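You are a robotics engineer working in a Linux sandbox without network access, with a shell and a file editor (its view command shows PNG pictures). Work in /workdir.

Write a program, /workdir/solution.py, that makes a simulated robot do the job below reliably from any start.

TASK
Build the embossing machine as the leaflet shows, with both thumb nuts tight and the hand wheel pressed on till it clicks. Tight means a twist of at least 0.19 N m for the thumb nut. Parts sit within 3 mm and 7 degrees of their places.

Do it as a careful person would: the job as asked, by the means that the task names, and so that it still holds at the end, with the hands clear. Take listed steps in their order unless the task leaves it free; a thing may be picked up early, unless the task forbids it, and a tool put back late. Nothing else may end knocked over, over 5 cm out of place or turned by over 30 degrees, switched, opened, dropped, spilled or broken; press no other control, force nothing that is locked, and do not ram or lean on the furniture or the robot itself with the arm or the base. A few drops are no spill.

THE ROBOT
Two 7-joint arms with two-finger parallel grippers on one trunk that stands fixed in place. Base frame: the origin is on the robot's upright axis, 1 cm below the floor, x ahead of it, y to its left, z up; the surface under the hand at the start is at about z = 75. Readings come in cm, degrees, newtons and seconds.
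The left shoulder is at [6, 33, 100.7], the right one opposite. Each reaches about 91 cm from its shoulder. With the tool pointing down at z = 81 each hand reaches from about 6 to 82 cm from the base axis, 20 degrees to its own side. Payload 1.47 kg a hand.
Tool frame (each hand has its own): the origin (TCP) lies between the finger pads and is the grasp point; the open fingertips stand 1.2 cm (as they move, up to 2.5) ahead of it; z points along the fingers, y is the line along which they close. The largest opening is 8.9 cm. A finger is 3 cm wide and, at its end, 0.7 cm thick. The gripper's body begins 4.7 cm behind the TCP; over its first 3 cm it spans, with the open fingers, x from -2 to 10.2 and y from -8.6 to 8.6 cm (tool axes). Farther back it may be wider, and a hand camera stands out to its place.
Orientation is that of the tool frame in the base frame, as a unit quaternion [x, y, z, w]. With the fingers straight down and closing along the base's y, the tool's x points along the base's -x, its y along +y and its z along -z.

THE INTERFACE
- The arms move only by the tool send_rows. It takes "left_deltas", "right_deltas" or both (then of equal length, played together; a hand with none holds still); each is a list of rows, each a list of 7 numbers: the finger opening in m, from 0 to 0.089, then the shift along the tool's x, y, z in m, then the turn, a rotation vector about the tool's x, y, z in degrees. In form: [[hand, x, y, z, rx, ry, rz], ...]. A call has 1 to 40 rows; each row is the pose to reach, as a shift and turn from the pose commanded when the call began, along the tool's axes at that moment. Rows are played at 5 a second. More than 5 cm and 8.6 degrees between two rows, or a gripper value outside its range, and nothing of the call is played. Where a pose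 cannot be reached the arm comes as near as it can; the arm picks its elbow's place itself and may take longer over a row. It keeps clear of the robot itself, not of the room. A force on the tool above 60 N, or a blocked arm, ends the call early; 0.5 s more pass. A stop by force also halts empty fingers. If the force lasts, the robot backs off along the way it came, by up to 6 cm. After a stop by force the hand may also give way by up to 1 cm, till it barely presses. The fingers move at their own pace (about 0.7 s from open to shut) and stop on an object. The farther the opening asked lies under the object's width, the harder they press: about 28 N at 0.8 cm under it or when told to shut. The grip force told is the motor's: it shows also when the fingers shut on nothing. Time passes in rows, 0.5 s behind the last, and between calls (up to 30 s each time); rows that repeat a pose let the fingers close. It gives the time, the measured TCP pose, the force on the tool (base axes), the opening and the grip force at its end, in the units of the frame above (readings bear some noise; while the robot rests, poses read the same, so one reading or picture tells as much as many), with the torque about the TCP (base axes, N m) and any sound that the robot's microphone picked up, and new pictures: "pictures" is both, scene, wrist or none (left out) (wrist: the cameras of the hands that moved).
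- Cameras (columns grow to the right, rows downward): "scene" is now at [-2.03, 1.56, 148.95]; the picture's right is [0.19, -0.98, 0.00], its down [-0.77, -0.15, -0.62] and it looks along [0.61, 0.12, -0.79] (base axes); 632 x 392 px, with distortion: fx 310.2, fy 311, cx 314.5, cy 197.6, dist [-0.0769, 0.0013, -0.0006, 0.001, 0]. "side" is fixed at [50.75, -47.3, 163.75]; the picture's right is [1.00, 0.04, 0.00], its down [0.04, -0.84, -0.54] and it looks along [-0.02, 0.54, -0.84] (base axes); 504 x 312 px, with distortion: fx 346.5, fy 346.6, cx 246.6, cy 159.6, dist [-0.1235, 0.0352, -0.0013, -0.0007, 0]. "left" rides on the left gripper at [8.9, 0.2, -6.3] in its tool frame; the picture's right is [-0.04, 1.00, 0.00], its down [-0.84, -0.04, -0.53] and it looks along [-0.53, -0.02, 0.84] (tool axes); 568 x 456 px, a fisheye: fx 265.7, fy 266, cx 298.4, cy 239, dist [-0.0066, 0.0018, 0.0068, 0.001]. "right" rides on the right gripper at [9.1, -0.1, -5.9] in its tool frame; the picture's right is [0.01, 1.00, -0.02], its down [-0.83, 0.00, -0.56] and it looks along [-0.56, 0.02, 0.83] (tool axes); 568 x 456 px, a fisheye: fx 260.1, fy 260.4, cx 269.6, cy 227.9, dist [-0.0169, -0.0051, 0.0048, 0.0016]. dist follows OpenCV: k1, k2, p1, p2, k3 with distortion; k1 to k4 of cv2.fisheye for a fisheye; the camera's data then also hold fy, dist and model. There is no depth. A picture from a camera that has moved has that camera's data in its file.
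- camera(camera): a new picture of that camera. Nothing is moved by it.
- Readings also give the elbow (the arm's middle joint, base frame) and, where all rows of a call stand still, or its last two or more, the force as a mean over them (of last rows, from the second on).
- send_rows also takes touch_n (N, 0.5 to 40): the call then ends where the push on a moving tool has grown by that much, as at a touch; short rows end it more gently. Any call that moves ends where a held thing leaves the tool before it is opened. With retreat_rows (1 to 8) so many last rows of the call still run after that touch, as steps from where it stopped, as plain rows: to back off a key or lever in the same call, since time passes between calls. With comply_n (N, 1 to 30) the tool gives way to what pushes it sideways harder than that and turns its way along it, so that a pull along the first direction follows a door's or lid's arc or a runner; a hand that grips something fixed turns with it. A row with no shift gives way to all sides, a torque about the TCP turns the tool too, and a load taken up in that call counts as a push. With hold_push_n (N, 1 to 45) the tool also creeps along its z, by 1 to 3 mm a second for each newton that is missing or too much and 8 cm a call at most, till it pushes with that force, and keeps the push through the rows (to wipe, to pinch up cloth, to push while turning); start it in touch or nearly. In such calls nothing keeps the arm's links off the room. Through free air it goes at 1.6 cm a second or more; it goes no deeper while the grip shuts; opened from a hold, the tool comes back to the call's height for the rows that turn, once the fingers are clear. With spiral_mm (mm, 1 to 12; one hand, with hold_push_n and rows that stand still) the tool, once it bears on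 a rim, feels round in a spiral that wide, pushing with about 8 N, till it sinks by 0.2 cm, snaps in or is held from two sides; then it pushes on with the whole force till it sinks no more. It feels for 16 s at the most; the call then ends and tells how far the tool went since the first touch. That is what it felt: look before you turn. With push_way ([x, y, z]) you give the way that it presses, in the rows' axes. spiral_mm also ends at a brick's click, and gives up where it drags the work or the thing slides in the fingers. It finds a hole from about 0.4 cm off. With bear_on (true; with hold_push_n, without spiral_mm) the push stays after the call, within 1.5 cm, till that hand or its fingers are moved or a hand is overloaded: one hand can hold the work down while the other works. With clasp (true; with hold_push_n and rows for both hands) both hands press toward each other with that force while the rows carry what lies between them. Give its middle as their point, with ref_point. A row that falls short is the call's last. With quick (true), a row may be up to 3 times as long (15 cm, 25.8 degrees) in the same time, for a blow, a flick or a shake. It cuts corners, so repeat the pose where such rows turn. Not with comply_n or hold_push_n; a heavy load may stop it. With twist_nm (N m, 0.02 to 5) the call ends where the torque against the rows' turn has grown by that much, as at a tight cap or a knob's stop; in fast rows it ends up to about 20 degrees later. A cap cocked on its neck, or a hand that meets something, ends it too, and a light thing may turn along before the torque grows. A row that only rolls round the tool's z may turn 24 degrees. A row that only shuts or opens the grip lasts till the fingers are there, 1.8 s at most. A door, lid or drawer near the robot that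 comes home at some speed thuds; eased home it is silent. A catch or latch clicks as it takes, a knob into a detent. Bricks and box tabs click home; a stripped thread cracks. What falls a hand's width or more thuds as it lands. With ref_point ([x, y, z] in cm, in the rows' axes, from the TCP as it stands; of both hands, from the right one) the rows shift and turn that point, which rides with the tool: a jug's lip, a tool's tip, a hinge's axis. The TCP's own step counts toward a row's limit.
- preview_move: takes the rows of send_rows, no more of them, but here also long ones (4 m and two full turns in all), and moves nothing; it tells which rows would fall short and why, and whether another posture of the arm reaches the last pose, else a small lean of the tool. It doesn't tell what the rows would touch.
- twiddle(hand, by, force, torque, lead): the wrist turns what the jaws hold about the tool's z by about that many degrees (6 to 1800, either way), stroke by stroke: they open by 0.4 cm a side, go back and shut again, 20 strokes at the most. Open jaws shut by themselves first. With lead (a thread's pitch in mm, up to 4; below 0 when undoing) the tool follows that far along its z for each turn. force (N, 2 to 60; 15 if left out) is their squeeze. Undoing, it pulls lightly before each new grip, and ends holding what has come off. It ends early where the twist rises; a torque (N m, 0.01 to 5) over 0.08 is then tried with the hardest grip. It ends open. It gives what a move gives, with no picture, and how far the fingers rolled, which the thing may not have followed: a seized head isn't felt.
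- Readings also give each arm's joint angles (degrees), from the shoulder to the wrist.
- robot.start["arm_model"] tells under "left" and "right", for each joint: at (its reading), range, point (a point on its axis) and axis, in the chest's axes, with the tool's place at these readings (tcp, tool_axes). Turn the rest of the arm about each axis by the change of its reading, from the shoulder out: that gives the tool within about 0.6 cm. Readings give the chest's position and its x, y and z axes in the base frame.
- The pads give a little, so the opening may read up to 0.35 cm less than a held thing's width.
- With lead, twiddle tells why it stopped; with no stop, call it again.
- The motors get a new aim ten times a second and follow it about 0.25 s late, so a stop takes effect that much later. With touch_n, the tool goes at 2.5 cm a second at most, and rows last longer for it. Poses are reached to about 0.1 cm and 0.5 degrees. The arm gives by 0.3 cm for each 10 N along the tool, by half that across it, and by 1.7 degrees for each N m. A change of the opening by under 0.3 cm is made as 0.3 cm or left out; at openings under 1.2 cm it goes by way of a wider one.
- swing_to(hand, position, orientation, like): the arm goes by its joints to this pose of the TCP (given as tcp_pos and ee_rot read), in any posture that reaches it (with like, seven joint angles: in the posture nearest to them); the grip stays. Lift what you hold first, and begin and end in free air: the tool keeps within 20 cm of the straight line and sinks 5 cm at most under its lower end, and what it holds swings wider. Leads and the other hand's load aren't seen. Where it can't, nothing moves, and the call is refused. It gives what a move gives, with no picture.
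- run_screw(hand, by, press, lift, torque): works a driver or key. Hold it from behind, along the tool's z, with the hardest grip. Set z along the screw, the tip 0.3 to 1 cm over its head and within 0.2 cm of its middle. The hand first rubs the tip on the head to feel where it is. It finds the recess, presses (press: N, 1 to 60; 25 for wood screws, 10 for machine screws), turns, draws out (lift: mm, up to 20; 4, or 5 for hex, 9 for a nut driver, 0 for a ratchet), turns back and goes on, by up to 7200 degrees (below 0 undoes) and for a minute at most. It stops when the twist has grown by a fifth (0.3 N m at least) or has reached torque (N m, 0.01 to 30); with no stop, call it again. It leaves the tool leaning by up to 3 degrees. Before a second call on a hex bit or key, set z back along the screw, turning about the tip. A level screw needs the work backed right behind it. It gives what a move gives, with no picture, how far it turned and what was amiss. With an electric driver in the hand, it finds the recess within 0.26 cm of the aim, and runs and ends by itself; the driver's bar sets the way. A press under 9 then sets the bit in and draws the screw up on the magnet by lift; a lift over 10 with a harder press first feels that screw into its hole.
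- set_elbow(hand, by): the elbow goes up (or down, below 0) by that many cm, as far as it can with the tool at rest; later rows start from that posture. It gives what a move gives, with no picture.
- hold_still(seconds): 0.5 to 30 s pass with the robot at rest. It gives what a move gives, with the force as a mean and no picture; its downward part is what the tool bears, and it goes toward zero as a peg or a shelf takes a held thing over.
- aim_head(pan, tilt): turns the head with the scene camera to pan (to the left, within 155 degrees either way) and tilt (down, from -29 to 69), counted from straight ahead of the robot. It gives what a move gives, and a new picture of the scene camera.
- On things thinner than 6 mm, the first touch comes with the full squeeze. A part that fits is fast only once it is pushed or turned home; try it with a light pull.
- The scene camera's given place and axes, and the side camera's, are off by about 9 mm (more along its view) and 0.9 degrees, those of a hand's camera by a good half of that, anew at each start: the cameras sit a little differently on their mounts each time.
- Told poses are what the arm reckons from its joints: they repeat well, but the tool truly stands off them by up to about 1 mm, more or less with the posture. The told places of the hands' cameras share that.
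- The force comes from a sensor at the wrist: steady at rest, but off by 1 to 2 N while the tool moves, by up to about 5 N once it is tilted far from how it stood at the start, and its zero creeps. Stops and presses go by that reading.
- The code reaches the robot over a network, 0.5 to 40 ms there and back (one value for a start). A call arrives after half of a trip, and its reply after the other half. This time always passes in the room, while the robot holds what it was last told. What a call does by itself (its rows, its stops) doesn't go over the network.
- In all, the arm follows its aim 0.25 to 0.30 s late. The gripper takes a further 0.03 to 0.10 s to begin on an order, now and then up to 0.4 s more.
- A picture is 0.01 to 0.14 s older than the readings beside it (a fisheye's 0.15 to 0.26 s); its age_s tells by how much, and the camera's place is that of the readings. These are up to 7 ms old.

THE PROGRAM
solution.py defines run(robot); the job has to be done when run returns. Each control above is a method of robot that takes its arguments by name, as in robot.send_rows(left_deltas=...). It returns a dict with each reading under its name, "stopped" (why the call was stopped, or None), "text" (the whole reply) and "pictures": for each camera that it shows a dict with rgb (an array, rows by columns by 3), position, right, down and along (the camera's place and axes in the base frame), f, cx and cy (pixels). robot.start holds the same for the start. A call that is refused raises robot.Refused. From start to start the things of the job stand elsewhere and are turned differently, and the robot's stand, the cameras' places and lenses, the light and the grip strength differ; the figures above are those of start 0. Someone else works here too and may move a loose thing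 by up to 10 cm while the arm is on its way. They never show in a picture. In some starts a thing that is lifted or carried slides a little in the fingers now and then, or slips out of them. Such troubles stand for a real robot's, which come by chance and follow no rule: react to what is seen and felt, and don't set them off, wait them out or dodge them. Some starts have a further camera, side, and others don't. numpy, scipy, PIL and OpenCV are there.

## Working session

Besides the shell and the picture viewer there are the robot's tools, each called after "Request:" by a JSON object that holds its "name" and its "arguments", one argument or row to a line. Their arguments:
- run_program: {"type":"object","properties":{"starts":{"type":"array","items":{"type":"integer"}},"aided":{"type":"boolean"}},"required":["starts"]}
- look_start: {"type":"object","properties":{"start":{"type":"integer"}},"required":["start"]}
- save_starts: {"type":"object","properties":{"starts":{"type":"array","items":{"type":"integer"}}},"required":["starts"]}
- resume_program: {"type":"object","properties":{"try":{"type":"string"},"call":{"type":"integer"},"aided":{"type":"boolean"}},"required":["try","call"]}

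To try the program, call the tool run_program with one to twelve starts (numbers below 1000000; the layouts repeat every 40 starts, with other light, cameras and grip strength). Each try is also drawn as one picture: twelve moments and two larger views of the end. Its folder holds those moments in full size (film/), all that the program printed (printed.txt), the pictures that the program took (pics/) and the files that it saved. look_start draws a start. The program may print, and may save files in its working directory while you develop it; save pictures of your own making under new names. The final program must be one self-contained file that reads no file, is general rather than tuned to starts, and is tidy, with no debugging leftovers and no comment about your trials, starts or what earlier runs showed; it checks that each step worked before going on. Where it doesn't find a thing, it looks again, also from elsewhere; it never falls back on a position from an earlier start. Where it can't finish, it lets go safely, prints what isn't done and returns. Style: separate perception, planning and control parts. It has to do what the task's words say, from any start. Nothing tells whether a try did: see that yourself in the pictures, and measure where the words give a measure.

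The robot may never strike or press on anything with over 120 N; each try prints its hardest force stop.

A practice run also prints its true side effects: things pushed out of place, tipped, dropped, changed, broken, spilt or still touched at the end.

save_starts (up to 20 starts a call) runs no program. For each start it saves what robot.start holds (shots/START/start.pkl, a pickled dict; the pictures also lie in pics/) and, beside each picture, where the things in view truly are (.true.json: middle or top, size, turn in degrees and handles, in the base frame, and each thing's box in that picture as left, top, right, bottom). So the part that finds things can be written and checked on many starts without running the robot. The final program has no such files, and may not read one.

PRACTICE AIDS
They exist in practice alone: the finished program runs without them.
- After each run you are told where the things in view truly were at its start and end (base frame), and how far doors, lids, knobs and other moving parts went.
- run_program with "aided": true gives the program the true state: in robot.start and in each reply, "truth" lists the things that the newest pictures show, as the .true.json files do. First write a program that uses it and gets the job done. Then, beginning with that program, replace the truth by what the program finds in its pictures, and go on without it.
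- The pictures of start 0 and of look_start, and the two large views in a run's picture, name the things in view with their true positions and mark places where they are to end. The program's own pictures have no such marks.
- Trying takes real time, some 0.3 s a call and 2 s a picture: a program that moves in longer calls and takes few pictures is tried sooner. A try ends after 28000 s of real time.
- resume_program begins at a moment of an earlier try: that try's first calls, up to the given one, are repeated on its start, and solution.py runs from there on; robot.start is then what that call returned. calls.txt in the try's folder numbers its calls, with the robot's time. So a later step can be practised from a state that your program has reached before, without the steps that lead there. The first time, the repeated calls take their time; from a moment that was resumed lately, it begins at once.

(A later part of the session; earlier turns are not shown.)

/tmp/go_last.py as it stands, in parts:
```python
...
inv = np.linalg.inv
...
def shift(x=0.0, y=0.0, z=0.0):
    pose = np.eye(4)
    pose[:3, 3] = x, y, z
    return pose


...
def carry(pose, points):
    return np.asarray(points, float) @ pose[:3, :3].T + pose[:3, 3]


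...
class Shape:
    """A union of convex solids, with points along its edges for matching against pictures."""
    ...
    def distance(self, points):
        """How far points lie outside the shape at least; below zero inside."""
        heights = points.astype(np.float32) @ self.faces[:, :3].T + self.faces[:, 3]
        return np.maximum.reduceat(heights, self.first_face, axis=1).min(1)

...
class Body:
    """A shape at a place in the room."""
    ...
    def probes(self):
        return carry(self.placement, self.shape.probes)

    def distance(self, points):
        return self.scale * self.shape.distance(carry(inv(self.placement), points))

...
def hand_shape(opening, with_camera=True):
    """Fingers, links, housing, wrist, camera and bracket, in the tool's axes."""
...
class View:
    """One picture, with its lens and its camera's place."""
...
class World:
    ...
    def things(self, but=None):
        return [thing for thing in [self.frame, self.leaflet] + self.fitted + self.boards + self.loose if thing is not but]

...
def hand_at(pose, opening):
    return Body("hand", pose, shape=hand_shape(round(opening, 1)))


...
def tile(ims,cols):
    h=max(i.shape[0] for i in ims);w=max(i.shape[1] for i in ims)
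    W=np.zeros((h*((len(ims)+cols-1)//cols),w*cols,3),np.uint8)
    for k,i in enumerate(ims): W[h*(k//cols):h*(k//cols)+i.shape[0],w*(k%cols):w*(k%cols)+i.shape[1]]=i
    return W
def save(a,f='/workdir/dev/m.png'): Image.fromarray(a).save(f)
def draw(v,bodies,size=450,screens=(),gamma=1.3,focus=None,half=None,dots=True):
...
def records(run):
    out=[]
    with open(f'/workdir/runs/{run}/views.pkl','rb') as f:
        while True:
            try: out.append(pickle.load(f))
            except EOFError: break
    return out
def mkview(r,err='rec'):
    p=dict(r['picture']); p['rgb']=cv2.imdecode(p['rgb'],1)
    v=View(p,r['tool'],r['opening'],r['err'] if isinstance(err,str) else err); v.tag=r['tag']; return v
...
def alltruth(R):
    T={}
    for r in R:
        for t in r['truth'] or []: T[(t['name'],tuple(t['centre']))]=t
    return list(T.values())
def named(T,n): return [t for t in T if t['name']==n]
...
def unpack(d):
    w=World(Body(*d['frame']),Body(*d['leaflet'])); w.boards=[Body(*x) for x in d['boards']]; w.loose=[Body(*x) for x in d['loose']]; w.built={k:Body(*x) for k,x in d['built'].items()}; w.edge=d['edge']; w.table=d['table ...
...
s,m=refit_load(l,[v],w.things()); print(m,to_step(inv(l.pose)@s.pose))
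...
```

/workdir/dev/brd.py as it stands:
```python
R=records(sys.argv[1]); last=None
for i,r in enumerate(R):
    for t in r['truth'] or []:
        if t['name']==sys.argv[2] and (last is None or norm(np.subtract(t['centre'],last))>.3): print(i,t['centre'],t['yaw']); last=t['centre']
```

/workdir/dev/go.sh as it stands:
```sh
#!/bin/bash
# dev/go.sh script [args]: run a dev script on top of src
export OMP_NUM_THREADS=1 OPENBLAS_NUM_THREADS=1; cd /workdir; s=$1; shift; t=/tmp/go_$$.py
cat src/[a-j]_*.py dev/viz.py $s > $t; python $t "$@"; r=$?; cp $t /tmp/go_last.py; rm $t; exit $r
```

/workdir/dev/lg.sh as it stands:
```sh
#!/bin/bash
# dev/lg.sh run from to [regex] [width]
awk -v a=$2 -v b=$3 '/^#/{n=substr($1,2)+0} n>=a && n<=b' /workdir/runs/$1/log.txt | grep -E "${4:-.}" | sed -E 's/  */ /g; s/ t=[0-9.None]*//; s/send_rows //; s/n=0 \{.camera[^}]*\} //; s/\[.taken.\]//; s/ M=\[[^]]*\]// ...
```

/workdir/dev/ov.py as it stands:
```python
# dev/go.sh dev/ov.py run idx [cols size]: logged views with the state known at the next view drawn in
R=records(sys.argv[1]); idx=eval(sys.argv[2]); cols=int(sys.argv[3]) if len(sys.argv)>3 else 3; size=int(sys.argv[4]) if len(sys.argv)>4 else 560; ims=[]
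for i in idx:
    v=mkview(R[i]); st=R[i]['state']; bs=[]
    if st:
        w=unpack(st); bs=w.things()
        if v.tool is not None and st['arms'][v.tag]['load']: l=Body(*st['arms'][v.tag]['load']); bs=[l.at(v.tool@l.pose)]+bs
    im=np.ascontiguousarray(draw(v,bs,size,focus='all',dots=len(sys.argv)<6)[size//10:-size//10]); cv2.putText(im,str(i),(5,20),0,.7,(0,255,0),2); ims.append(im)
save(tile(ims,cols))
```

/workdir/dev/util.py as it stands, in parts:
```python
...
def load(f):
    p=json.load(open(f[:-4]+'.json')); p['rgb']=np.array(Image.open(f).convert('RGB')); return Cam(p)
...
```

```bash
cd /workdir; grep -m1 "stops so far" runs/053_start107/log.txt | cut -c1-250; grep -n "===== hand wheel" runs/053_start107/log.txt | head -3; n=$(grep -m1 "===== hand wheel" runs/053_start107/log.txt | sed -E 's/.*call ([0-9]+).*/\1/'); dev/lg.sh 053_start107 $n $((n+45)) "^#[0-9]* t=[0-9.]* (send|swing)|>>|view" 190 | sed "s/'stops so far[^']*'//"; dev/go.sh dev/brd.py 053_start107 "hand wheel"
```

```text
#574 t=1182.2 send_rows right n=40 {'touch_n': 4.0} p=[50.54, -18.02, 77.96] F=[0.8, -0.1, -0.3] M=[0.02, 0.09, 0.05] w=3.92/0.1 q=[-2, 23, 5, 128, 64, 49, -140] ['stops so far: 1, the hardest at 60 N', 'stopped in row 40 (right hand): the force on t
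1246:>> ===== hand wheel call 978 cpu 275
1270:>> ===== hand wheel call 996 cpu 277
1292:>> ===== hand wheel call 1013 cpu 279
#978 camera left view 161 
>> frame 0.4 [-0.06 0.05 -0.01 0. 0. 0.39] e [ 0.1 -0.17 0.03] yaw -0.6 tilt 0
>> frame moved? 0.41 [-0.06 0.05 -0.01 0. 0. 0.33] e [ 0.1 -0.17 0.03] yaw -0.5 tilt 0
>> sits 0.82 [-0.02 -0.03 0.09] [ 0.27 0. -0.36] e [ 0.08 -0.1 0.19] yaw -0.6 tilt 0
>> ===== hand wheel call 978 cpu 275
>> tight way 1.22 1.58 3.0
#979 left n=34 p=[32.05, 42.04, 112.0] F=[0.43, -0.19, -0.08] w=8.76/0.0 q=[-5, -38, -9, 124, -6, 94, -99] []
#980 right n=19 p=[49.5, -27.3, 88.7] F=[0.53, -0.23, -0.27] w=8.76/0.1 q=[17, 0, -9, 131, 0, 49, 0] []
#982 camera right view 162 
#983 right n=22 p=[52.53, -26.27, 86.91] F=[0.47, -0.07, 0.02] w=8.76/0.0 q=[12, 7, -4, 125, 0, 47, -119] []
#985 camera right view 163 
>> sight wheel 0.71 [ 0.62 0.12 -0.3 0.87 14.19 -4.41] e [-0.03 -0.02 0.07] yaw -25.2 tilt 106
#986 right n=33 p=[52.97, -30.24, 82.64] F=[0.68, -0.48, -0.28] w=6.56/0.1 q=[15, 16, -22, 124, 42, 53, 54] []
#987 swing_to right n=0 p=[53.0, -30.28, 82.7] F=[0.7, -0.6, 0.2] w=6.56/0.0 q=[-6, 15, -1, 124, 35, 50, 58] []
#989 camera right view 164 
>> sight wheel 0.7 [-0.01 -0.02 -0. 0.1 -0. -0.34] e [-0.01 -0. 0.07] yaw -24.8 tilt 106
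#990 right n=15 {'touch_n': 4.0} p=[53.04, -28.16, 78.43] F=[0.81, -0.37, 0.05] w=6.56/0.2 q=[-4, 20, 1, 125, 39, 43, 56] []
#991 right n=4 {'touch_n': 4.0} p=[52.95, -28.09, 78.26] F=[0.59, 0.03, -0.12] w=6.56/0.0 q=[-4, 20, 2, 126, 40, 42, 55] []
#992 right n=2 p=[52.96, -28.1, 78.27] F=[0.58, -0.01, 0.2] w=5.12/28.1 q=[-4, 20, 2, 126, 40, 42, 55] []
#993 right n=13 {'touch_n': 12.0} p=[53.21, -30.21, 78.27] F=[0.3, -0.5, 0.2] w=5.12/28.1 q=[-6, 21, 0, 125, 40, 44, 53] [, "stopped in row 7 (right han
>> weight wheel -0.08
#994 right n=9 {'touch_n': 12.0} p=[52.98, -28.09, 78.26] F=[0.3, -0.5, 0.2] w=5.12/28.2 q=[-4, 20, 2, 126, 40, 43, 55] []
#995 right n=2 p=[52.98, -28.09, 78.26] F=[0.42, -0.56, 0.09] w=6.56/0.0 q=[-4, 20, 2, 126, 40, 43, 55] []
#996 right n=9 p=[52.96, -30.32, 82.74] F=[0.6, -0.4, -0.1] w=6.56/0.0 q=[-6, 15, -1, 125, 36, 49, 58] []
>> TROUBLE the wheel is caught
>> ===== hand wheel call 996 cpu 277
#997 right n=9 p=[51.02, -24.7, 88.47] F=[0.27, -0.1, 0.04] w=8.88/0.0 q=[7, 4, 4, 127, -1, 49, 64] []
#999 camera right view 165 
#1000 right n=23 p=[53.22, -26.84, 86.56] F=[0.4, -0.01, -0.29] w=8.88/0.0 q=[-1, 9, 8, 124, -2, 47, -58] []
#1002 camera right view 166 
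>> sight wheel 0.76 [ 0.03 0.01 -0.05 7.52 0.1 0.09] e [-0.04 0.02 0.07] yaw -24.2 tilt 106
#1003 right n=40 p=[52.19, -30.34, 82.61] F=[0.2, 0.0, 0.0] w=6.56/0.0 q=[-4, 10, -2, 132, 45, 41, 49] []
#1004 right n=1 p=[52.2, -30.32, 82.64] F=[0.2, -0.2, -0.1] w=6.56/0.0 q=[-4, 10, -2, 132, 45, 41, 49] []
#1006 camera right view 167 
>> sight wheel 0.74 [-0. 0. -0. 0.01 -0. -0.02] e [-0.04 0.02 0.07] yaw -24.2 tilt 106
#1007 right n=15 {'touch_n': 4.0} p=[52.72, -28.18, 78.41] F=[0.5, -0.34, -0.04] w=6.56/0.0 q=[-3, 17, 1, 132, 51, 35, 45] []
#1008 right n=4 {'touch_n': 4.0} p=[52.87, -28.08, 78.22] F=[0.48, -0.05, -0.2] w=6.56/0.1 q=[-2, 17, 1, 131, 50, 34, 46] []
#1009 right n=2 p=[52.87, -28.09, 78.24] F=[0.47, -0.11, 0.11] w=5.12/27.7 q=[-3, 17, 1, 132, 51, 34, 45] []
#1010 right n=13 {'touch_n': 12.0} p=[53.06, -30.27, 78.23] F=[0.4, -0.5, 0.6] w=5.12/28.1 q=[-4, 18, 0, 131, 50, 36, 43] [, "stopped in row 7 (right ha
>> weight wheel -0.69
#1011 right n=9 {'touch_n': 12.0} p=[52.91, -28.1, 78.22] F=[0.7, -0.1, -0.5] w=5.12/27.9 q=[-3, 17, 1, 132, 51, 34, 44] []
#1012 right n=2 p=[52.9, -28.1, 78.22] F=[0.42, -0.4, -0.41] w=6.6/0.0 q=[-3, 17, 2, 132, 52, 34, 44] []
#1013 right n=9 p=[52.17, -30.33, 82.66] F=[0.5, 0.0, -0.4] w=6.6/0.0 q=[-4, 10, -2, 133, 45, 40, 49] []
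>> TROUBLE the wheel is caught
>> ===== hand wheel call 1013 cpu 279
#1014 right n=11 p=[51.12, -24.72, 88.48] F=[0.6, -0.1, -0.07] w=8.88/0.1 q=[8, 4, 2, 127, 0, 49, 64] []
#1016 camera right view 168 
#1017 right n=23 p=[53.32, -26.85, 86.54] F=[0.65, -0.01, -0.34] w=8.88/0.0 q=[0, 9, 8, 124, -2, 47, -58] []
#1019 camera right view 169 
>> sight wheel 0.76 [ 0.02 -0.05 -0.05 0.41 0.3 0.53] e [-0.06 -0.02 0.1 ] yaw -25.4 tilt 106
#1020 right n=17 p=[52.23, -31.19, 82.01] F=[0.66, -0.29, -0.45] w=6.6/0.1 q=[-22, 15, 11, 129, 50, 48, -142] []
#1022 camera right view 170 
>> sight wheel 0.6 [-0.01 0.01 -0. 0.02 -0.01 -0.06] e [-0.06 -0.03 0.1 ] yaw -25.3 tilt 106
#1023 right n=15 {'touch_n': 4.0} p=[52.89, -28.46, 78.27] F=[0.53, -0.44, -0.04] w=6.6/0.1 q=[-20, 21, 14, 129, 55, 41, -145] []
0 [52.9, -26.9, 77.7] 95.0
101 [53.0, -27.4, 77.2] 65.0
```

```bash
cd /workdir && sed -n '/^def pinches/,/def station_cost/p' src/f_plans.py; dev/lg.sh 053_start107 560 592 "^#[0-9]* t=[0-9.]* (send|swing)|>>|view" 170 | sed "s/'stops so far[^']*'//"
```

```text
def pinches(point, width, depths, leans, turns=(np.eye(4),), cost=0.0, asides=(0.0,)):
    """Grasps that close on a point along y, from above or leaning about y, with the camera on either side.

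    The fingertips pass the point by one of the depths, and the pads' middle lies one of the ways aside;
    the first of each is preferred.
    """
    return [Grasp(hold, hold, width, cost + 2 * abs(depth - depths[0]) + 0.5 * abs(aside - asides[0]))
            for spin, lean, flip, depth, aside in itertools.product(turns, leans, (0, 180), depths, asides)
            for hold in [shift(*point) @ spin @ turn("y", lean) @ shift(aside, 0, finger_tip(width) - depth) @ turn("z", flip) @ TOOL_DOWN]]


@lru_cache(None)
def seating_grasps(kind, scale):
    """The grasps in which a part can go into its seat."""
    leans, across = range(-40, 41, 10), [turn("z", 90)]
    if kind.endswith("roller"):
        rolls = [turn("x", roll) for roll in range(-30, 31, 15)]
        return pinches((0, 0, 0), 2.6 * scale, (1.0, 0.6), range(-30, 31, 10), rolls, asides=(0.0, -1.0, 1.0))
    if kind == "block":
        return [grasp for lean in (3, 8, 13) for grasp in pinches(
            (FLANGE_FACE * scale - 0.1, 0, 0.65 + 3 * np.sin(np.radians(lean))), 1.8 * scale, (0,), [-lean], asides=(-1.5,))]
    if kind == "bridge":
        return (pinches((0, 0, 1.9 * scale), 1.25 * scale, (0.9, 0.6, 0.3), leans)
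                + pinches((0, 0, 1.9 * scale), 5.5 * scale, (0.9, 0.6, 0.3), leans, across, 1.0))
    if kind == "nut":
        return pinches((0, 0, 0.9 * scale), NUT_WIDTH * scale, (0.5,), [0], [turn("z", yaw) for yaw in range(0, 180, NUT_FLAT)])
    if kind == "platform":
        return pinches((0, 0, 3.3 * scale), 8.0 * scale, (0.9,), leans, across)
    return pinches((0.1 * scale, 0, 0), 5.2 * scale, (1.0,), range(10, 41, 10))


@lru_cache(None)
def moving_grasps(kind, scale):
    """The grasps in which a part can be put down elsewhere."""
    all_round, grasps, asides = range(-180, 180, 15), list(seating_grasps(kind, scale)), (0.0, -1.1, 1.1)
    if kind == "block":
        for (x, width, yaw), z in itertools.product(((-0.4, 1.8, 0), (0.3, 0.96, 0), (0, 1.35, 90)), (0, -0.5, 0.5)):
            grasps += pinches(scale * np.array([x, 0, BLOCK_HEIGHT / 2 + z]), width * scale, (0.45, 0.15), all_round,
                              [turn("z", yaw)], 2 * abs(z), asides)
        grasps += pinches((0, 0, BLOCK_HEIGHT / 2 * scale), 1.9 * scale, (0.45, 0.15, -0.15), all_round, [turn("x", 90)], 0, asides)
    if kind == "nut":
        grasps += pinches((0, 0, 0.8 * scale), NUT_WIDTH * scale, (0.4, 0.15), all_round,
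                          [turn("z", yaw) for yaw in range(0, 180, NUT_FLAT)], asides=asides)
    if kind == "bridge":
        for a, askew in itertools.product((-1, 1), (0, 20, 35)):
            point, span = scale * np.array([0, a * 1.9, BRIDGE_PLATE / 2]), BRIDGE_PLATE * scale + SPAN_PER_DEGREE * askew
            taken, in_line = (pinches(point, span, (0.4,), [0], [turn("x", -a * (90 + over))], 1 + askew / 15) for over in (askew, 0))
            grasps += [grasp._replace(carried=other.hold) for grasp, other in zip(taken, in_line)]
    if kind == "platform":
        grasps += pinches((0, 0, 3.8 * scale), 5.0 * scale, (1.2,), all_round, cost=0.5)
        grasps += pinches((0, 0, 2.3 * scale), 8.0 * scale, (0.6, 0.0), all_round, [turn("z", 90)], 0.5)
        for a in (-1, 1):
            grasps += pinches((a * 3.3 * scale, 0, 3.3 * scale), 5.0 * scale, (1.0,), all_round, cost=1.0)
    if kind == "wheel":
        grasps += pinches((0.1 * scale, 0, 0), 5.2 * scale, (1.0, 0.5), all_round,
                          [turn("x", roll) for roll in range(0, 180, 30)], asides=(0.0, -0.8, 0.8))
    return grasps


def way_out(part):
    """The poses through which a part leaves its place: up, and a wheel first off its peg."""
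    if part.kind == "wheel" and abs(part.pose[2, 0]) < 0.3:
        return [shift(z=0.05) @ part.pose @ shift(3.3 * part.scale), shift(z=2) @ part.pose @ shift(3.3 * part.scale)]
    return [shift(z=2.5) @ part.pose]


def backed_off(tool, part):
    """The tool drawn back until its fingers are clear of the part."""
    return tool @ shift(z=-(5.0 if part.kind == "wheel" else 3.5))


def bracing(scale, distance):
    """The tool's pose, in the frame's axes, in which its shut fingertips stand so far from the lower gear's face."""
    return (shift(-GEAR_FACE * scale - distance, 0, (LOWER_AXIS - 0.1) * scale) @ turn("y", -22) @ shift(-1.62)
            @ TOOL_DOWN @ shift(z=0.15 - finger_tip(SHUT)))


def resting_poses(part, spot, slant=0, tipped=0):
    """Poses in which the part can be let go at the spot, on its foot or tipped; from a slant it falls into place."""
    rests = RESTS[part.kind][part.kind == "wheel":][tipped:tipped + 1]
    slants = [turn(axis, sense * slant) for axis in "xy" for sense in (-1, 1)] if slant else [np.eye(4)]
    return [set_on(part, spot, turn("z", yaw) @ over @ rest) for yaw, over, rest in
            itertools.product(range(0, 360 if tipped else SEARCHES[search_kind(part.kind)][4], 30), slants, rests)]


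class Planner:
    """Chooses arms, grasps and places."""

    def __init__(self, world, reaches):
        self.world, self.reaches = world, reaches

    def room(self, tool, opening, obstacles):
        return clearance([hand_at(tool, opening)], obstacles, self.world.table, 1.0)

    def picking(self, side, part, grasp):
        """What it costs to take the part in this grasp, and how wide the fingers open for it."""
        tool, obstacles = part.pose @ grasp.hold, self.world.things(but=part)
        way = [backed_off(tool, part), between(backed_off(tool, part), tool, 0.5), tool]
        best, nearly_shut = (np.inf, None), min(grasp.width + 0.3, WIDE_OPEN)
        for play, cost in ((1.4, 0.0), (0.7, 1.0)):
            opening = min(grasp.width + play, WIDE_OPEN)
            room = self.room(tool, opening, obstacles)
            if room > 0.1 and cost < best[0] and all(self.room(tool, width, [part]) > 0.03 for width in (opening, nearly_shut)):
                room = min(room, self.room(tool, nearly_shut, obstacles), *(self.room(pose, opening, obstacles) for pose in way[:2]))
                if room > 0.1:
                    best = min(best, (cost + 10 * max(0.0, 0.3 - room), opening))
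        if best[1] is None:
            return best
        mishaps = sum(near(tool, failed, 1.5, 25) for failed in self.world.failed_grips)
        strain = self.reaches[side].posture(way + [pose @ grasp.hold for pose in way_out(part)])[1]
        return best[0] + 3 * mishaps + 3 * hidden(part.middle, carry(way[0], CAMERA), obstacles) * (part.radius < 3) + strain, best[1]

    def placing(self, side, part, grasp, way):
        """What it costs to bring the part along the way and let go at its end."""
        tools, obstacles = [pose @ grasp.carried for pose in way], self.world.things(but=part)
        opening = min(grasp.width + 0.7, WIDE_OPEN)
        room = self.room(tools[-1], opening, obstacles)
        if room < 0.05:
            return np.inf
        tools.append(backed_off(tools[-1], part))
        room = min(room, self.room(tools[0], opening, obstacles), self.room(tools[-1], opening, obstacles))
        unseen = any(obstacle.blocks(part.at(way[0]).middle[None], carry(tools[0], CAMERA))[0] for obstacle in obstacles)
        return 6 * max(0.0, 0.5 - room) + 4 * unseen + self.reaches[side].posture(tools)[1] if room > 0.05 else np.inf

    def transfer(self, part, grasps, goals, offsets, patience=40):
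        """The best arm, grasp and goal for bringing the part to one of the goals, by way of the offsets."""
        holds, ups, options = np.array([grasp.hold for grasp in grasps]), np.array([part.pose] + goals)[:, 2, :3].T, []
        tips = np.array([carry(grasp.hold, [(x, 0, finger_tip(grasp.width)) for x in (-1.5, 1.5)]) for grasp in grasps])
        above_foot = ((tips @ ups).min(1) > part.scale * (part.shape.corners @ ups).min(0)).T
        for side, reach in self.reaches.items():
            picks, places = part.pose @ holds, np.array(goals)[:, None] @ [grasp.carried for grasp in grasps]
            slack = np.minimum(reach.slack(picks), np.minimum(reach.slack(places), reach.slack(shift(*offsets[0]) @ places)))
            lean = np.degrees(np.arccos(np.clip(-picks[:, 2, 2], -1, 1))), np.degrees(np.arccos(np.clip(-places[..., 2, 2], -1, 1)))
            cost = (lean[0] / 20) ** 2 + (lean[1] / 15) ** 2 + [grasp.cost for grasp in grasps] + 1 / np.maximum(slack, 0.3)
            fit = (slack > 0.4) & (np.maximum(*lean) < 62) & above_foot[0] & above_foot[1:]
            options += [(cost[n, k], side, k, n) for n, k in zip(*np.nonzero(fit))]
        best, picking = None, {}
        for cost, side, k, n in sorted(options):
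            if best and (cost > best.cost or patience <= 0):
                break
            if (side, k) not in picking:
                picking[side, k] = self.picking(side, part, grasps[k])
            effort, opening = picking[side, k]
            if np.isfinite(effort):
                patience -= 1
                effort += self.placing(side, part, grasps[k], [shift(*offset) @ goals[n] for offset in offsets] + [goals[n]])
                if np.isfinite(effort) and (best is None or cost + effort < best.cost):
                    best = Transfer(side, grasps[k], opening, n, cost + effort)
        return best

    def to_seat(self, part, seat, patience=40):
        """The best transfer into the seat. The wheel goes on from the right, while the left hand backs its shaft."""
        frame, planner = self.world.frame.pose, Planner(self.world, {"right": self.reaches["right"]}) if part.kind == "wheel" else self
        return planner.transfer(part, seating_grasps(part.kind, part.scale), [frame @ pose for pose in seat.poses],
                                seat.way @ frame[:3, :3].T, patience)

    def next_part(self, seat):
        """The part to take for a seat, with its transfer if there is one. One that has fallen on the machine goes first."""
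        def effort(part, plan):
            takeable = bool(plan) or self.can_take(part)
            fallen = self.world.ground(part.middle[None])[0] > self.world.table + 1.0
            return (plan.cost if plan else 100 + tilt(part.pose) - 50 * takeable) - 1000 * (fallen and takeable)

        plans = [(part, self.to_seat(part, seat, 5)) for part in self.world.loose if part.kind == seat.kind]
        return min(plans, key=lambda pair: effort(*pair))

    def without(self, *parts):
        """A planner for the table as it would be without these loose parts."""
        world = copy.copy(self.world)
        world.loose = [part for part in world.loose if part not in parts]
        return Planner(world, self.reaches)

    def free_spots(self, part, shunned=None):
        """Level places with room for the part: far from a shunned point, or else where both arms reach."""
        world, girth = self.world, part.scale * norm(part.shape.corners[:, :2], axis=1).max()
        places = grid(45, 1.5) + (55, 0, 0)
        places = places[world.inside_edge(places) > girth + 2.0]
        places[:, 2] = world.ground(places)
        ring = lathe("z", ((0, girth + 0.7),), sides=8)
        level = np.all([world.ground(places + offset) == places[:, 2] for offset in ring], axis=0)
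        crowd = np.vstack([thing.probes for thing in world.things(but=part)])
        room = np.full(len(places), np.inf)
        for height in np.unique(places[:, 2]):
            here = places[:, 2] == height
            room[here] = KDTree(crowd[crowd[:, 2] > height + 0.3, :2]).query(places[here, :2])[0] - girth
        tools = np.array([shift(*place) @ shift(z=4) @ TOOL_DOWN for place in places])
        slacks = np.array([reach.slack(tools) for reach in self.reaches.values()])
        merit = 2 * np.minimum(room, 3.0) + np.minimum(slacks.max(0), 3) - norm(places - part.middle, axis=1) / 15
        merit += np.minimum(world.inside_edge(places), 10) * (1.5 if part.kind == "wheel" else 0.2)
        if shunned is None:
            merit += np.clip(slacks.min(0), -8, 3)
        else:
            merit += np.minimum(np.minimum(*(norm(places - point, axis=1) for point in (shunned, world.frame.middle))), 22)
        spots = []
        for k in np.argsort(-merit):
            if level[k] and room[k] > 0.8 and slacks[:, k].max() > -3 and all(norm(places[k] - spot) > 5 for spot in spots):
                spots.append(places[k])
        return spots[:8]

    def to_any(self, part, goals):
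        """The best transfer after which the part looks as at one of the goals, with its goal."""
        goals = [goal @ same for goal in goals for same in symmetries(part.kind, part.scale)]
        plan = goals and self.transfer(part, moving_grasps(part.kind, part.scale), goals, [(0, 0, 2.0)])
        return (plan, goals[plan.goal]) if plan else None

    def to_better_place(self, part, seat):
        """A transfer to a free spot from which the part can be seated; failing that, to any spot."""
        spots, later = self.free_spots(part), self.without(part)
        for spot in spots:
            onward = ranked((goal, -plan.cost) for goal in resting_poses(part, spot) if (plan := later.to_seat(part.at(goal), seat, 0)))
            if move := self.to_any(part, [goal for goal, merit in onward if merit > onward[0][1] - 1.5]):
                return move
        return self.to_spots(part, spots)

    def to_spots(self, part, spots):
        """A transfer to one of the spots. A part that has fallen over and can't be set upright is turned halfway."""
        slants = (0, 45, 30) if part.kind == "bridge" else (0, 15, 30)
        manners = [(slant, tipped) for tipped in range(1 if part.pose[2, 2] > 0.8 else 3) for slant in slants]
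        for manner, spot in itertools.product(manners, spots):
            if move := self.to_any(part, resting_poses(part, spot, *manner)):
                return move
        return None

    def can_take(self, part):
        grasps = [grasp._replace(carried=grasp.hold) for grasp in moving_grasps(part.kind, part.scale)]
        return self.transfer(part, grasps, [part.pose], [(0, 0, 2.0)], 0) is not None

    def in_the_way(self, part):
        """A loose part that keeps the hands from this one and can be taken out of the way."""
        close = sorted((other for other in self.world.loose if other is not part), key=lambda other: other.distance(part.probes).min())[:4]
        for others in itertools.chain(itertools.combinations(close, 1), itertools.combinations(close, 2)):
            if self.without(*others).can_take(part):
                for other in others:
                    if self.to_spots(other, self.free_spots(other, part.middle)):
                        return other
        return None

    def aside(self, side, part, hold, width):
        """A pose in which the arm can put down the part that it holds."""
        for tipped, spot in itertools.product(range(4), self.free_spots(part)):
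            goals = [goal @ same for goal in resting_poses(part, spot, 0, tipped) for same in symmetries(part.kind, part.scale)]
            for goal in sorted(goals, key=lambda goal: (goal @ hold)[2, 2])[:24]:
                if np.isfinite(self.placing(side, part, Grasp(hold, hold, width, 0.0), [shift(z=2.0) @ goal, goal])):
                    return goal
        return None

    # ----- where the frame stands

    def station_cost(self, poses, seats):
#560 right n=12 {'touch_n': 4.0} p=[50.44, -18.08, 77.95] F=[0.4, -0.3, 0.6] w=3.84/0.2 q=[5, 22, -3, 128, 67, 51, -141] ["stopped in row 11 (right hand) touch
#561 right n=40 {'touch_n': 4.0} p=[50.62, -18.11, 77.97] F=[0.6, 0.0, 0.2] w=3.84/0.0 q=[5, 23, -2, 128, 67, 51, -141] ["stopped in row 40 (right hand) touch
#562 right n=4 p=[50.47, -20.56, 80.48] F=[0.4, 0.0, 0.0] w=3.84/0.0 q=[3, 19, -4, 129, 63, 55, -140] 
>> TROUBLE the fingers met something on their way to the nut
>> ===== thumb nut at the wheel end call 562 cpu 116
#563 right n=14 p=[53.71, -19.19, 84.09] F=[0.76, 0.05, 0.01] w=8.88/0.0 q=[21, 15, -5, 120, 2, 45, -126] 
#565 camera right view 95 
#566 right n=24 p=[50.01, -16.85, 82.52] F=[1.06, 0.34, -0.31] w=8.88/0.1 q=[38, 13, -18, 128, 6, 41, -4] 
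#567 swing_to right n=0 p=[50.0, -16.77, 82.51] F=[0.6, 0.4, -0.2] w=8.88/0.0 q=[20, 12, 0, 128, 0, 40, 0] 
#569 camera right view 96 
>> sight nut 0.51 [ 0.04 -0.04 0.05 0. 0.16 -0. ] e [-0. -0.04 0.09] yaw 0.3 tilt 90
#570 right n=31 p=[50.49, -20.1, 79.87] F=[0.72, 0.13, -0.22] w=3.92/0.0 q=[-3, 20, 3, 129, 62, 53, -139] 
#572 camera right view 97 
>> sight nut 0.53 [-0.03 0.03 -0.08 0. -0.06 0. ] e [ 0.08 -0.03 0.06] yaw 0.4 tilt 90
#573 right n=12 {'touch_n': 4.0} p=[50.47, -18.03, 77.96] F=[0.7, -0.2, 0.2] w=3.92/0.0 q=[-2, 23, 4, 128, 64, 49, -140] ["stopped in row 11 (right hand) touch
#574 right n=40 {'touch_n': 4.0} p=[50.54, -18.02, 77.96] F=[0.8, -0.1, -0.3] w=3.92/0.1 q=[-2, 23, 5, 128, 64, 49, -140] [, 'stoppe
#575 right n=4 p=[50.62, -20.59, 80.52] F=[0.4, -0.2, -0.2] w=3.92/0.0 q=[-4, 19, 3, 128, 60, 53, -137] []
>> TROUBLE the fingers met something on their way to the nut
>> ===== thumb nut at the wheel end call 575 cpu 120
#576 right n=14 p=[53.64, -19.15, 84.1] F=[0.55, 0.2, -0.33] w=8.88/0.1 q=[15, 15, 2, 121, -1, 45, -124] []
#578 camera right view 98 
#579 right n=24 p=[49.95, -16.72, 82.44] F=[0.56, 0.3, -0.31] w=8.88/0.0 q=[28, 12, -8, 128, 2, 40, -2] []
#581 camera right view 99 
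>> sight nut 0.55 [ 0.05 -0.02 0.08 -0. 0.26 0. ] e [-0.01 -0.06 0.08] yaw 0.1 tilt 90
#582 right n=31 p=[50.56, -20.14, 79.89] F=[0.96, 0.06, -0.23] w=3.88/0.0 q=[8, 20, -9, 128, 64, 56, -140] []
#584 camera right view 100 
>> sight nut 0.53 [-0.03 0.03 -0.06 0. -0.01 0. ] e [ 0.05 -0.04 0.05] yaw 0.1 tilt 90
#585 right n=12 {'touch_n': 4.0} p=[50.47, -18.08, 77.97] F=[0.6, 0.1, 0.1] w=3.88/0.1 q=[9, 23, -7, 128, 68, 53, -142] [, "stopped 
#586 right n=40 {'touch_n': 4.0} p=[50.5, -17.87, 77.78] F=[0.3, 0.2, 0.3] w=3.88/0.0 q=[9, 23, -7, 128, 68, 53, -142] []
#587 right n=3 {'touch_n': 4.0} p=[50.55, -17.78, 77.66] F=[0.34, 0.09, 0.17] w=3.88/0.1 q=[9, 24, -7, 127, 68, 53, -142] []
#588 right n=4 {'touch_n': 4.0} p=[50.52, -17.54, 77.47] F=[0.56, -0.11, 0.05] w=3.88/0.2 q=[9, 24, -6, 128, 69, 52, -142] []
#589 right n=2 p=[50.52, -17.54, 77.46] F=[0.56, -0.25, 0.18] w=2.48/27.9 q=[9, 24, -6, 128, 69, 52, -142] []
#590 right n=7 {'touch_n': 12.0} p=[50.52, -17.54, 79.97] F=[0.78, -0.33, -0.38] w=2.48/27.9 q=[9, 20, -7, 128, 66, 53, -139] []
>> weight nut 0.39
#591 right n=21 p=[50.46, -14.88, 78.81] F=[0.48, 0.31, -0.49] w=2.48/28.2 q=[42, 23, -15, 119, -10, 46, -55] []
#592 right n=1 p=[50.47, -14.9, 80.1] F=[0.5, 0.2, -0.1] w=2.48/28.2 q=[42, 21, -15, 119, -11, 48, -55] []
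```

```bash
cd /workdir && dev/go.sh dev/ov.py 053_start107 "[98,99,100,162,163,164]" 3 600; grep "^#993" runs/053_start107/log.txt | cut -c150-500
```

```text
0, 44, 53] ['stops so far: 1, the hardest at 60 N', "stopped in row 7 (right hand): the force on the tool changed by as much as was asked; the commanded pose now lies on the row's line, as far along as the tool got"]
```

View /workdir/dev/m.png

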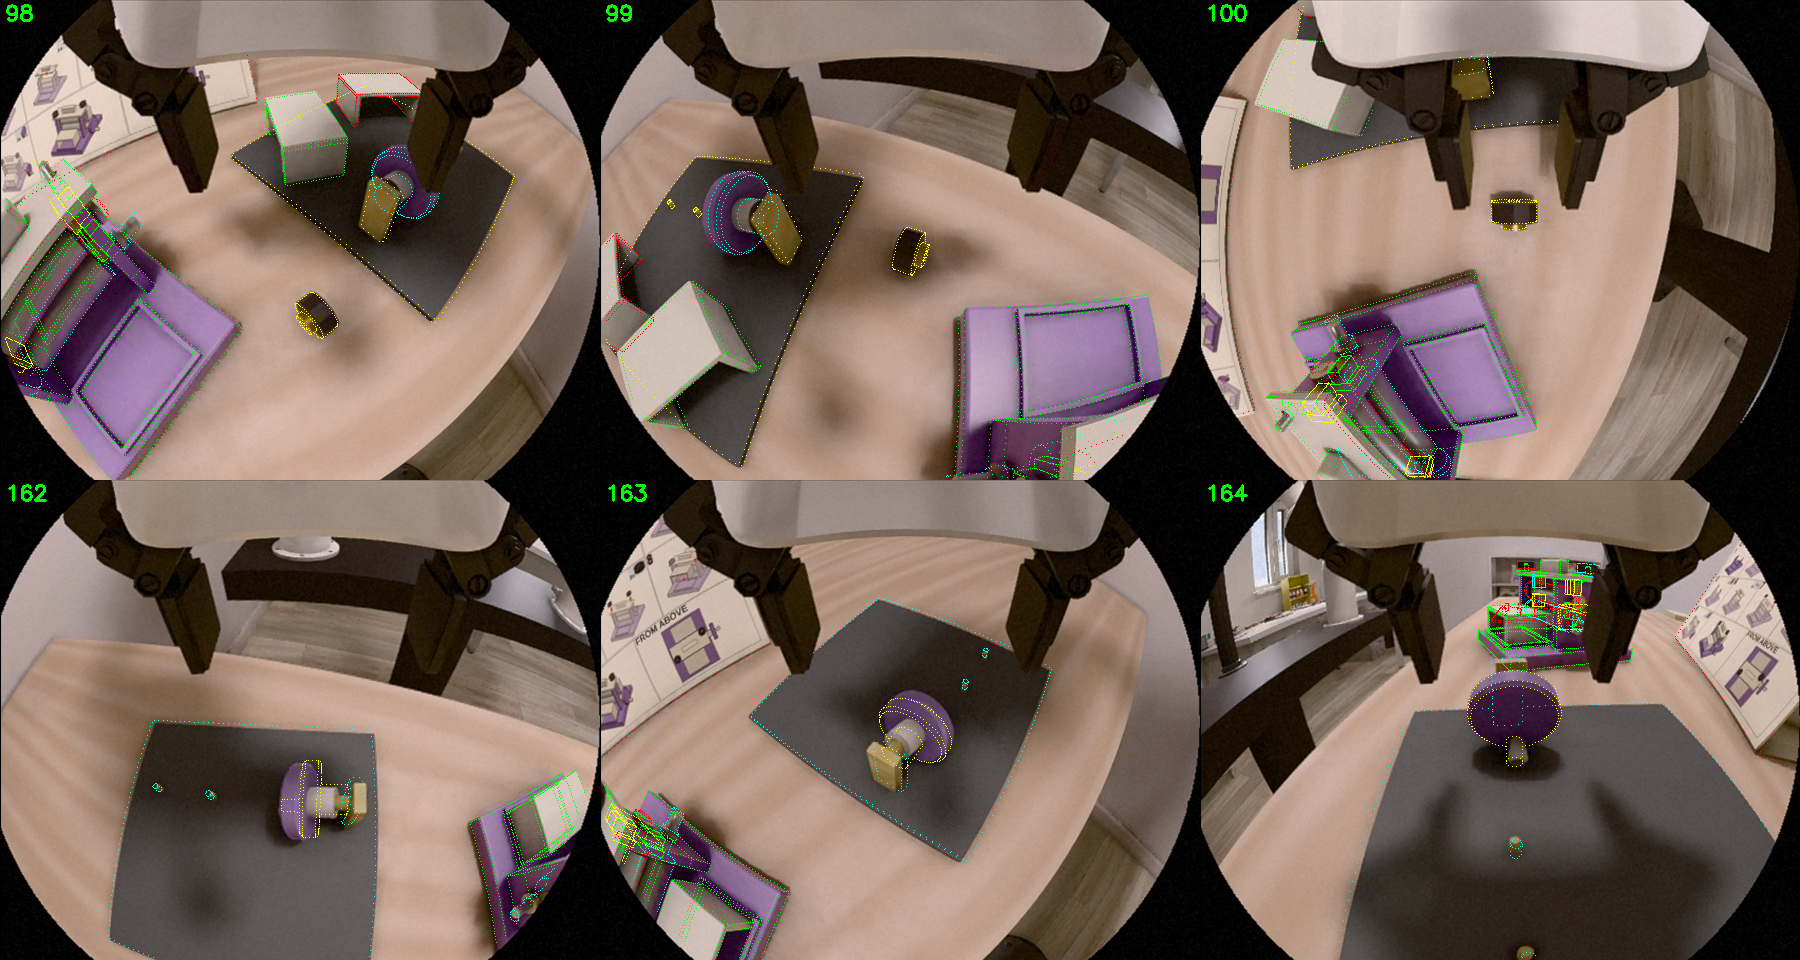

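```bash
cd /workdir && cat > dev/hc.py <<'E'
R=records('053_start107')
for i,ps in ((97,[(50.47,-18.03,77.96),(50.52,-17.54,77.47)]),(100,[(50.47,-18.08,77.97)])):
  w=unpack(R[i]['state']); T=R[i]['tool'].copy()
  for p in ps:
    T[:3,3]=p; h=hand_at(T,3.9)
    for b in w.things():
        d=h.distance(b.probes); k=d.argmin()
        if d[k]<3: print(i,b.kind,round(d[k],2),carry(inv(T),b.probes[k]))
E
dev/go.sh dev/hc.py; grep -n "def clearance" -A16 src/*.py; grep -n "def hand_at" -A4 src/*.py; python - <<'E'
from PIL import Image
a=Image.open('/workdir/start0/pics/000_scene.png'); b=Image.open('/workdir/start0/pics/000_side.png'); print(a.size,b.size)
E
ls runs/053_start107/film
```

```text
97 fittings board 1.07 [-3.286  3.165 -4.737]
97 platform 2.89 [-3.688  9.378 -3.453]
97 wheel 1.92 [-4.561  2.434 -7.561]
97 nut 0.61 [-1.682  1.342  2.502]
97 frame 2.33 [1.798 2.375 4.731]
97 fittings board 0.97 [-3.283  3.12  -5.43 ]
97 platform 2.88 [-3.685  9.332 -4.146]
97 wheel 1.82 [-4.558  2.389 -8.255]
97 nut 0.65 [-1.679  1.297  1.809]
100 fittings board 1.06 [-3.272  3.156 -4.691]
100 platform 2.86 [-3.662  9.372 -3.421]
100 wheel 1.93 [-4.558  2.419 -7.508]
100 nut 0.58 [-1.633  1.373  2.545]
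src/e_reach.py:108:def clearance(movers, obstacles, floor=-np.inf, enough=3.0):
src/e_reach.py-109-    """The least distance of the movers from the obstacles and the floor, up to what is enough."""
src/e_reach.py-110-    least = enough
src/e_reach.py-111-    for mover in movers:
src/e_reach.py-112-        probes = mover.probes
src/e_reach.py-113-        least = min(least, probes[:, 2].min() - floor)
src/e_reach.py-114-        for obstacle in obstacles:
src/e_reach.py-115-            if norm(mover.middle - obstacle.middle) > mover.radius + obstacle.radius + enough:
src/e_reach.py-116-                continue
src/e_reach.py-117-            close = probes[norm(probes - obstacle.middle, axis=1) < obstacle.radius + max(least, 0) + 3]
src/e_reach.py-118-            distances = obstacle.distance(close) if len(close) else np.array([np.inf])
src/e_reach.py-119-            if distances.min() < max(least, 0) + 3:
src/e_reach.py-120-                least = min(least, distances.min(), mover.distance(obstacle.probes).min())
src/e_reach.py-121-    return least
src/e_reach.py-122-
src/e_reach.py-123-
src/e_reach.py-124-def spare_room(way, ends):
src/e_reach.py:104:def hand_at(pose, opening):
src/e_reach.py-105-    return Body("hand", pose, shape=hand_shape(round(opening, 1)))
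src/e_reach.py-106-
src/e_reach.py-107-
src/e_reach.py-108-def clearance(movers, obstacles, floor=-np.inf, enough=3.0):
(632, 392) (504, 312)
00_0s.png
01_58s.png
02_100s.png
03_242s.png
04_383s.png
05_591s.png
06_819s.png
07_1120s.png
08_1387s.png
09_1716s.png
10_2019s.png
11_2408s.png
```

```bash
cd /workdir && dev/go.sh dev/brd.py 053_start107 "fittings board"; grep -E "^#(55[5-9]|56[01]|57[34]|58[5-9]|59[0-4]) " runs/053_start107/log.txt | sed -E "s/'stops so far[^']*'//; s/  */ /g" | cut -c1-330; python - <<'E'
from PIL import Image
a=Image.open('/workdir/runs/053_start107/film/07_1120s.png'); print(a.size); a.resize((a.width*2,a.height*2),Image.LANCZOS).save('/workdir/dev/m.png')
E
```

```text
1 [56.8, -32.0, 76.5] -85.0
168 [56.9, -31.7, 76.5] -86.0
#555 t=None camera right n=0 {'camera': 'right'} view 93 ['taken']
#556 t=1132.1 send_rows right n=40 {} p=[50.47, -20.07, 79.89] F=[0.8, 0.0, 0.0] M=[0.0, 0.08, 0.06] w=3.84/0.0 q=[4, 20, -5, 128, 63, 54, -140] 
#557 t=1132.8 send_rows right n=1 {} p=[50.57, -20.19, 80.02] F=[0.7, 0.0, 0.0] M=[-0.01, 0.08, 0.05] w=3.84/0.0 q=[4, 20, -5, 128, 63, 55, -140] 
#558 t=1133.8 hold_still right n=0 {'seconds': 0.5} p=[50.55, -20.16, 80.0] F=[0.67, 0.0, -0.02] M=[-0.02, 0.07, 0.04] w=3.84/0.1 q=[4, 20, -5, 128, 63, 54, -140] 
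#559 t=None camera right n=0 {'camera': 'right'} view 94 ['taken']
#560 t=1136.8 send_rows right n=12 {'touch_n': 4.0} p=[50.44, -18.08, 77.95] F=[0.4, -0.3, 0.6] M=[-0.04, 0.05, 0.02] w=3.84/0.2 q=[5, 22, -3, 128, 67, 51, -141] ["stopped in row 11 (right hand): the force on the tool changed by as much as was asked; the commanded pose now lies on the row's line, as far along as the tool got"]
#561 t=1145.6 send_rows right n=40 {'touch_n': 4.0} p=[50.62, -18.11, 77.97] F=[0.6, 0.0, 0.2] M=[-0.03, 0.06, 0.03] w=3.84/0.0 q=[5, 23, -2, 128, 67, 51, -141] ["stopped in row 40 (right hand): the force on the tool changed by as much as was asked; the commanded pose now lies on the row's line, as far along as the tool got"]
#573 t=1173.7 send_rows right n=12 {'touch_n': 4.0} p=[50.47, -18.03, 77.96] F=[0.7, -0.2, 0.2] M=[-0.01, 0.08, 0.04] w=3.92/0.0 q=[-2, 23, 4, 128, 64, 49, -140] ["stopped in row 11 (right hand): the force on the tool changed by as much as was asked; the commanded pose now lies on the row's line, as far along as the tool got"]
#574 t=1182.2 send_rows right n=40 {'touch_n': 4.0} p=[50.54, -18.02, 77.96] F=[0.8, -0.1, -0.3] M=[0.02, 0.09, 0.05] w=3.92/0.1 q=[-2, 23, 5, 128, 64, 49, -140] [, 'stopped in row 40 (right hand): the force on the tool passed its limit at 60 N (the readings are from after the stop); the commanded pose is now the measured one']
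#585 t=1209.2 send_rows right n=12 {'touch_n': 4.0} p=[50.47, -18.08, 77.97] F=[0.6, 0.1, 0.1] M=[-0.02, 0.06, 0.02] w=3.88/0.1 q=[9, 23, -7, 128, 68, 53, -142] [, "stopped in row 11 (right hand): the force on the tool changed by as much as was asked; the commanded pose now lies on the row's line, as far along as the tool got"]
#586 t=1217.8 send_rows right n=40 {'touch_n': 4.0} p=[50.5, -17.87, 77.78] F=[0.3, 0.2, 0.3] M=[-0.07, 0.04, 0.01] w=3.88/0.0 q=[9, 23, -7, 128, 68, 53, -142] []
#587 t=1218.9 send_rows right n=3 {'touch_n': 4.0} p=[50.55, -17.78, 77.66] F=[0.34, 0.09, 0.17] M=[-0.04, 0.04, 0.02] w=3.88/0.1 q=[9, 24, -7, 127, 68, 53, -142] []
#588 t=1220.3 send_rows right n=4 {'touch_n': 4.0} p=[50.52, -17.54, 77.47] F=[0.56, -0.11, 0.05] M=[-0.02, 0.05, 0.02] w=3.88/0.2 q=[9, 24, -6, 128, 69, 52, -142] []
#589 t=1221.7 send_rows right n=2 {} p=[50.52, -17.54, 77.46] F=[0.56, -0.25, 0.18] M=[-0.01, 0.07, 0.03] w=2.48/27.9 q=[9, 24, -6, 128, 69, 52, -142] []
#590 t=1223.7 send_rows right n=7 {'touch_n': 12.0} p=[50.52, -17.54, 79.97] F=[0.78, -0.33, -0.38] M=[0.06, 0.09, 0.05] w=2.48/27.9 q=[9, 20, -7, 128, 66, 53, -139] []
#591 t=1228.5 send_rows right n=21 {} p=[50.46, -14.88, 78.81] F=[0.48, 0.31, -0.49] M=[-0.03, 0.08, -0.05] w=2.48/28.2 q=[42, 23, -15, 119, -10, 46, -55] []
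#592 t=1229.3 send_rows right n=1 {} p=[50.47, -14.9, 80.1] F=[0.5, 0.2, -0.1] M=[-0.05, 0.08, -0.05] w=2.48/28.2 q=[42, 21, -15, 119, -11, 48, -55] []
#593 t=1230.4 swing_to right n=0 {} p=[50.5, -14.92, 80.1] F=[0.6, 0.3, -0.1] M=[-0.05, 0.09, -0.05] w=2.48/28.0 q=[26, 21, 1, 119, -18, 49, -50] []
#594 t=1231.6 send_rows right n=3 {} p=[50.52, -14.75, 78.79] F=[0.61, 0.23, -0.26] M=[-0.04, 0.08, -0.04] w=2.48/28.3 q=[26, 22, 1, 119, -19, 47, -49] []
(640, 400)
```

View /workdir/dev/m.png

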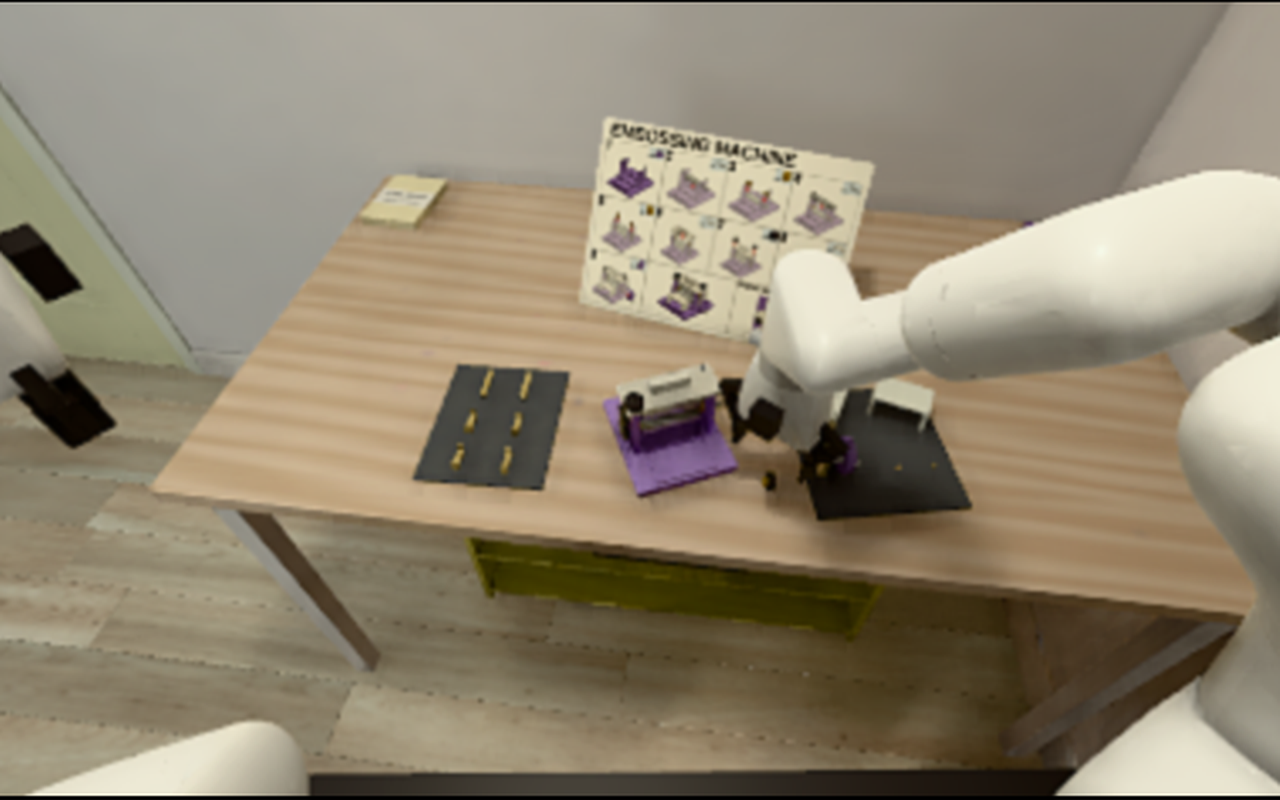

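```bash
cd /workdir && cat > dev/hc.py <<'E'
R=records('053_start107'); w=unpack(R[97]['state']); print(named(alltruth(R[:15]),'fittings board'),w.table,w.scale)
b=w.boards[1]; c=carry(b.placement,np.array([-8.2,-3.5,3.5]))
ims=[draw(mkview(R[i]),[b],500,focus=c,half=70) for i in (95,96,97)]
v=mkview(R[97]); ims.append(draw(v,[Body('h',v.tool,shape=Shape(hand_shape(3.9).solids[:1],.1))],500,focus='all'))
st=pickle.load(open('shots/0/start.pkl','rb'))
for cam,side,half in (('side','right',70),('side','left',50),('scene','right',70),('scene','left',70)):
    v=View(st['pictures'][cam]); T=shift(*st[side+'_tcp_pos']); T[:3,:3]=Rotation.from_quat(st[side+'_ee_rot']).as_matrix()
    ims.append(draw(v,[hand_at(T,8.9)],500,focus=carry(T,np.array([0,0,-7.])),half=half))
save(tile(ims,4))
E
dev/go.sh dev/hc.py
```

```text
[{'name': 'fittings board', 'centre': [56.8, -32.0, 76.5], 'size': [20.9, 21.9, 5.2], 'yaw': -85.0, 'tilt': 0, 'foot_top_z': [73.9, 79.0]}] 73.79241019949154 0.9960158589006088
```

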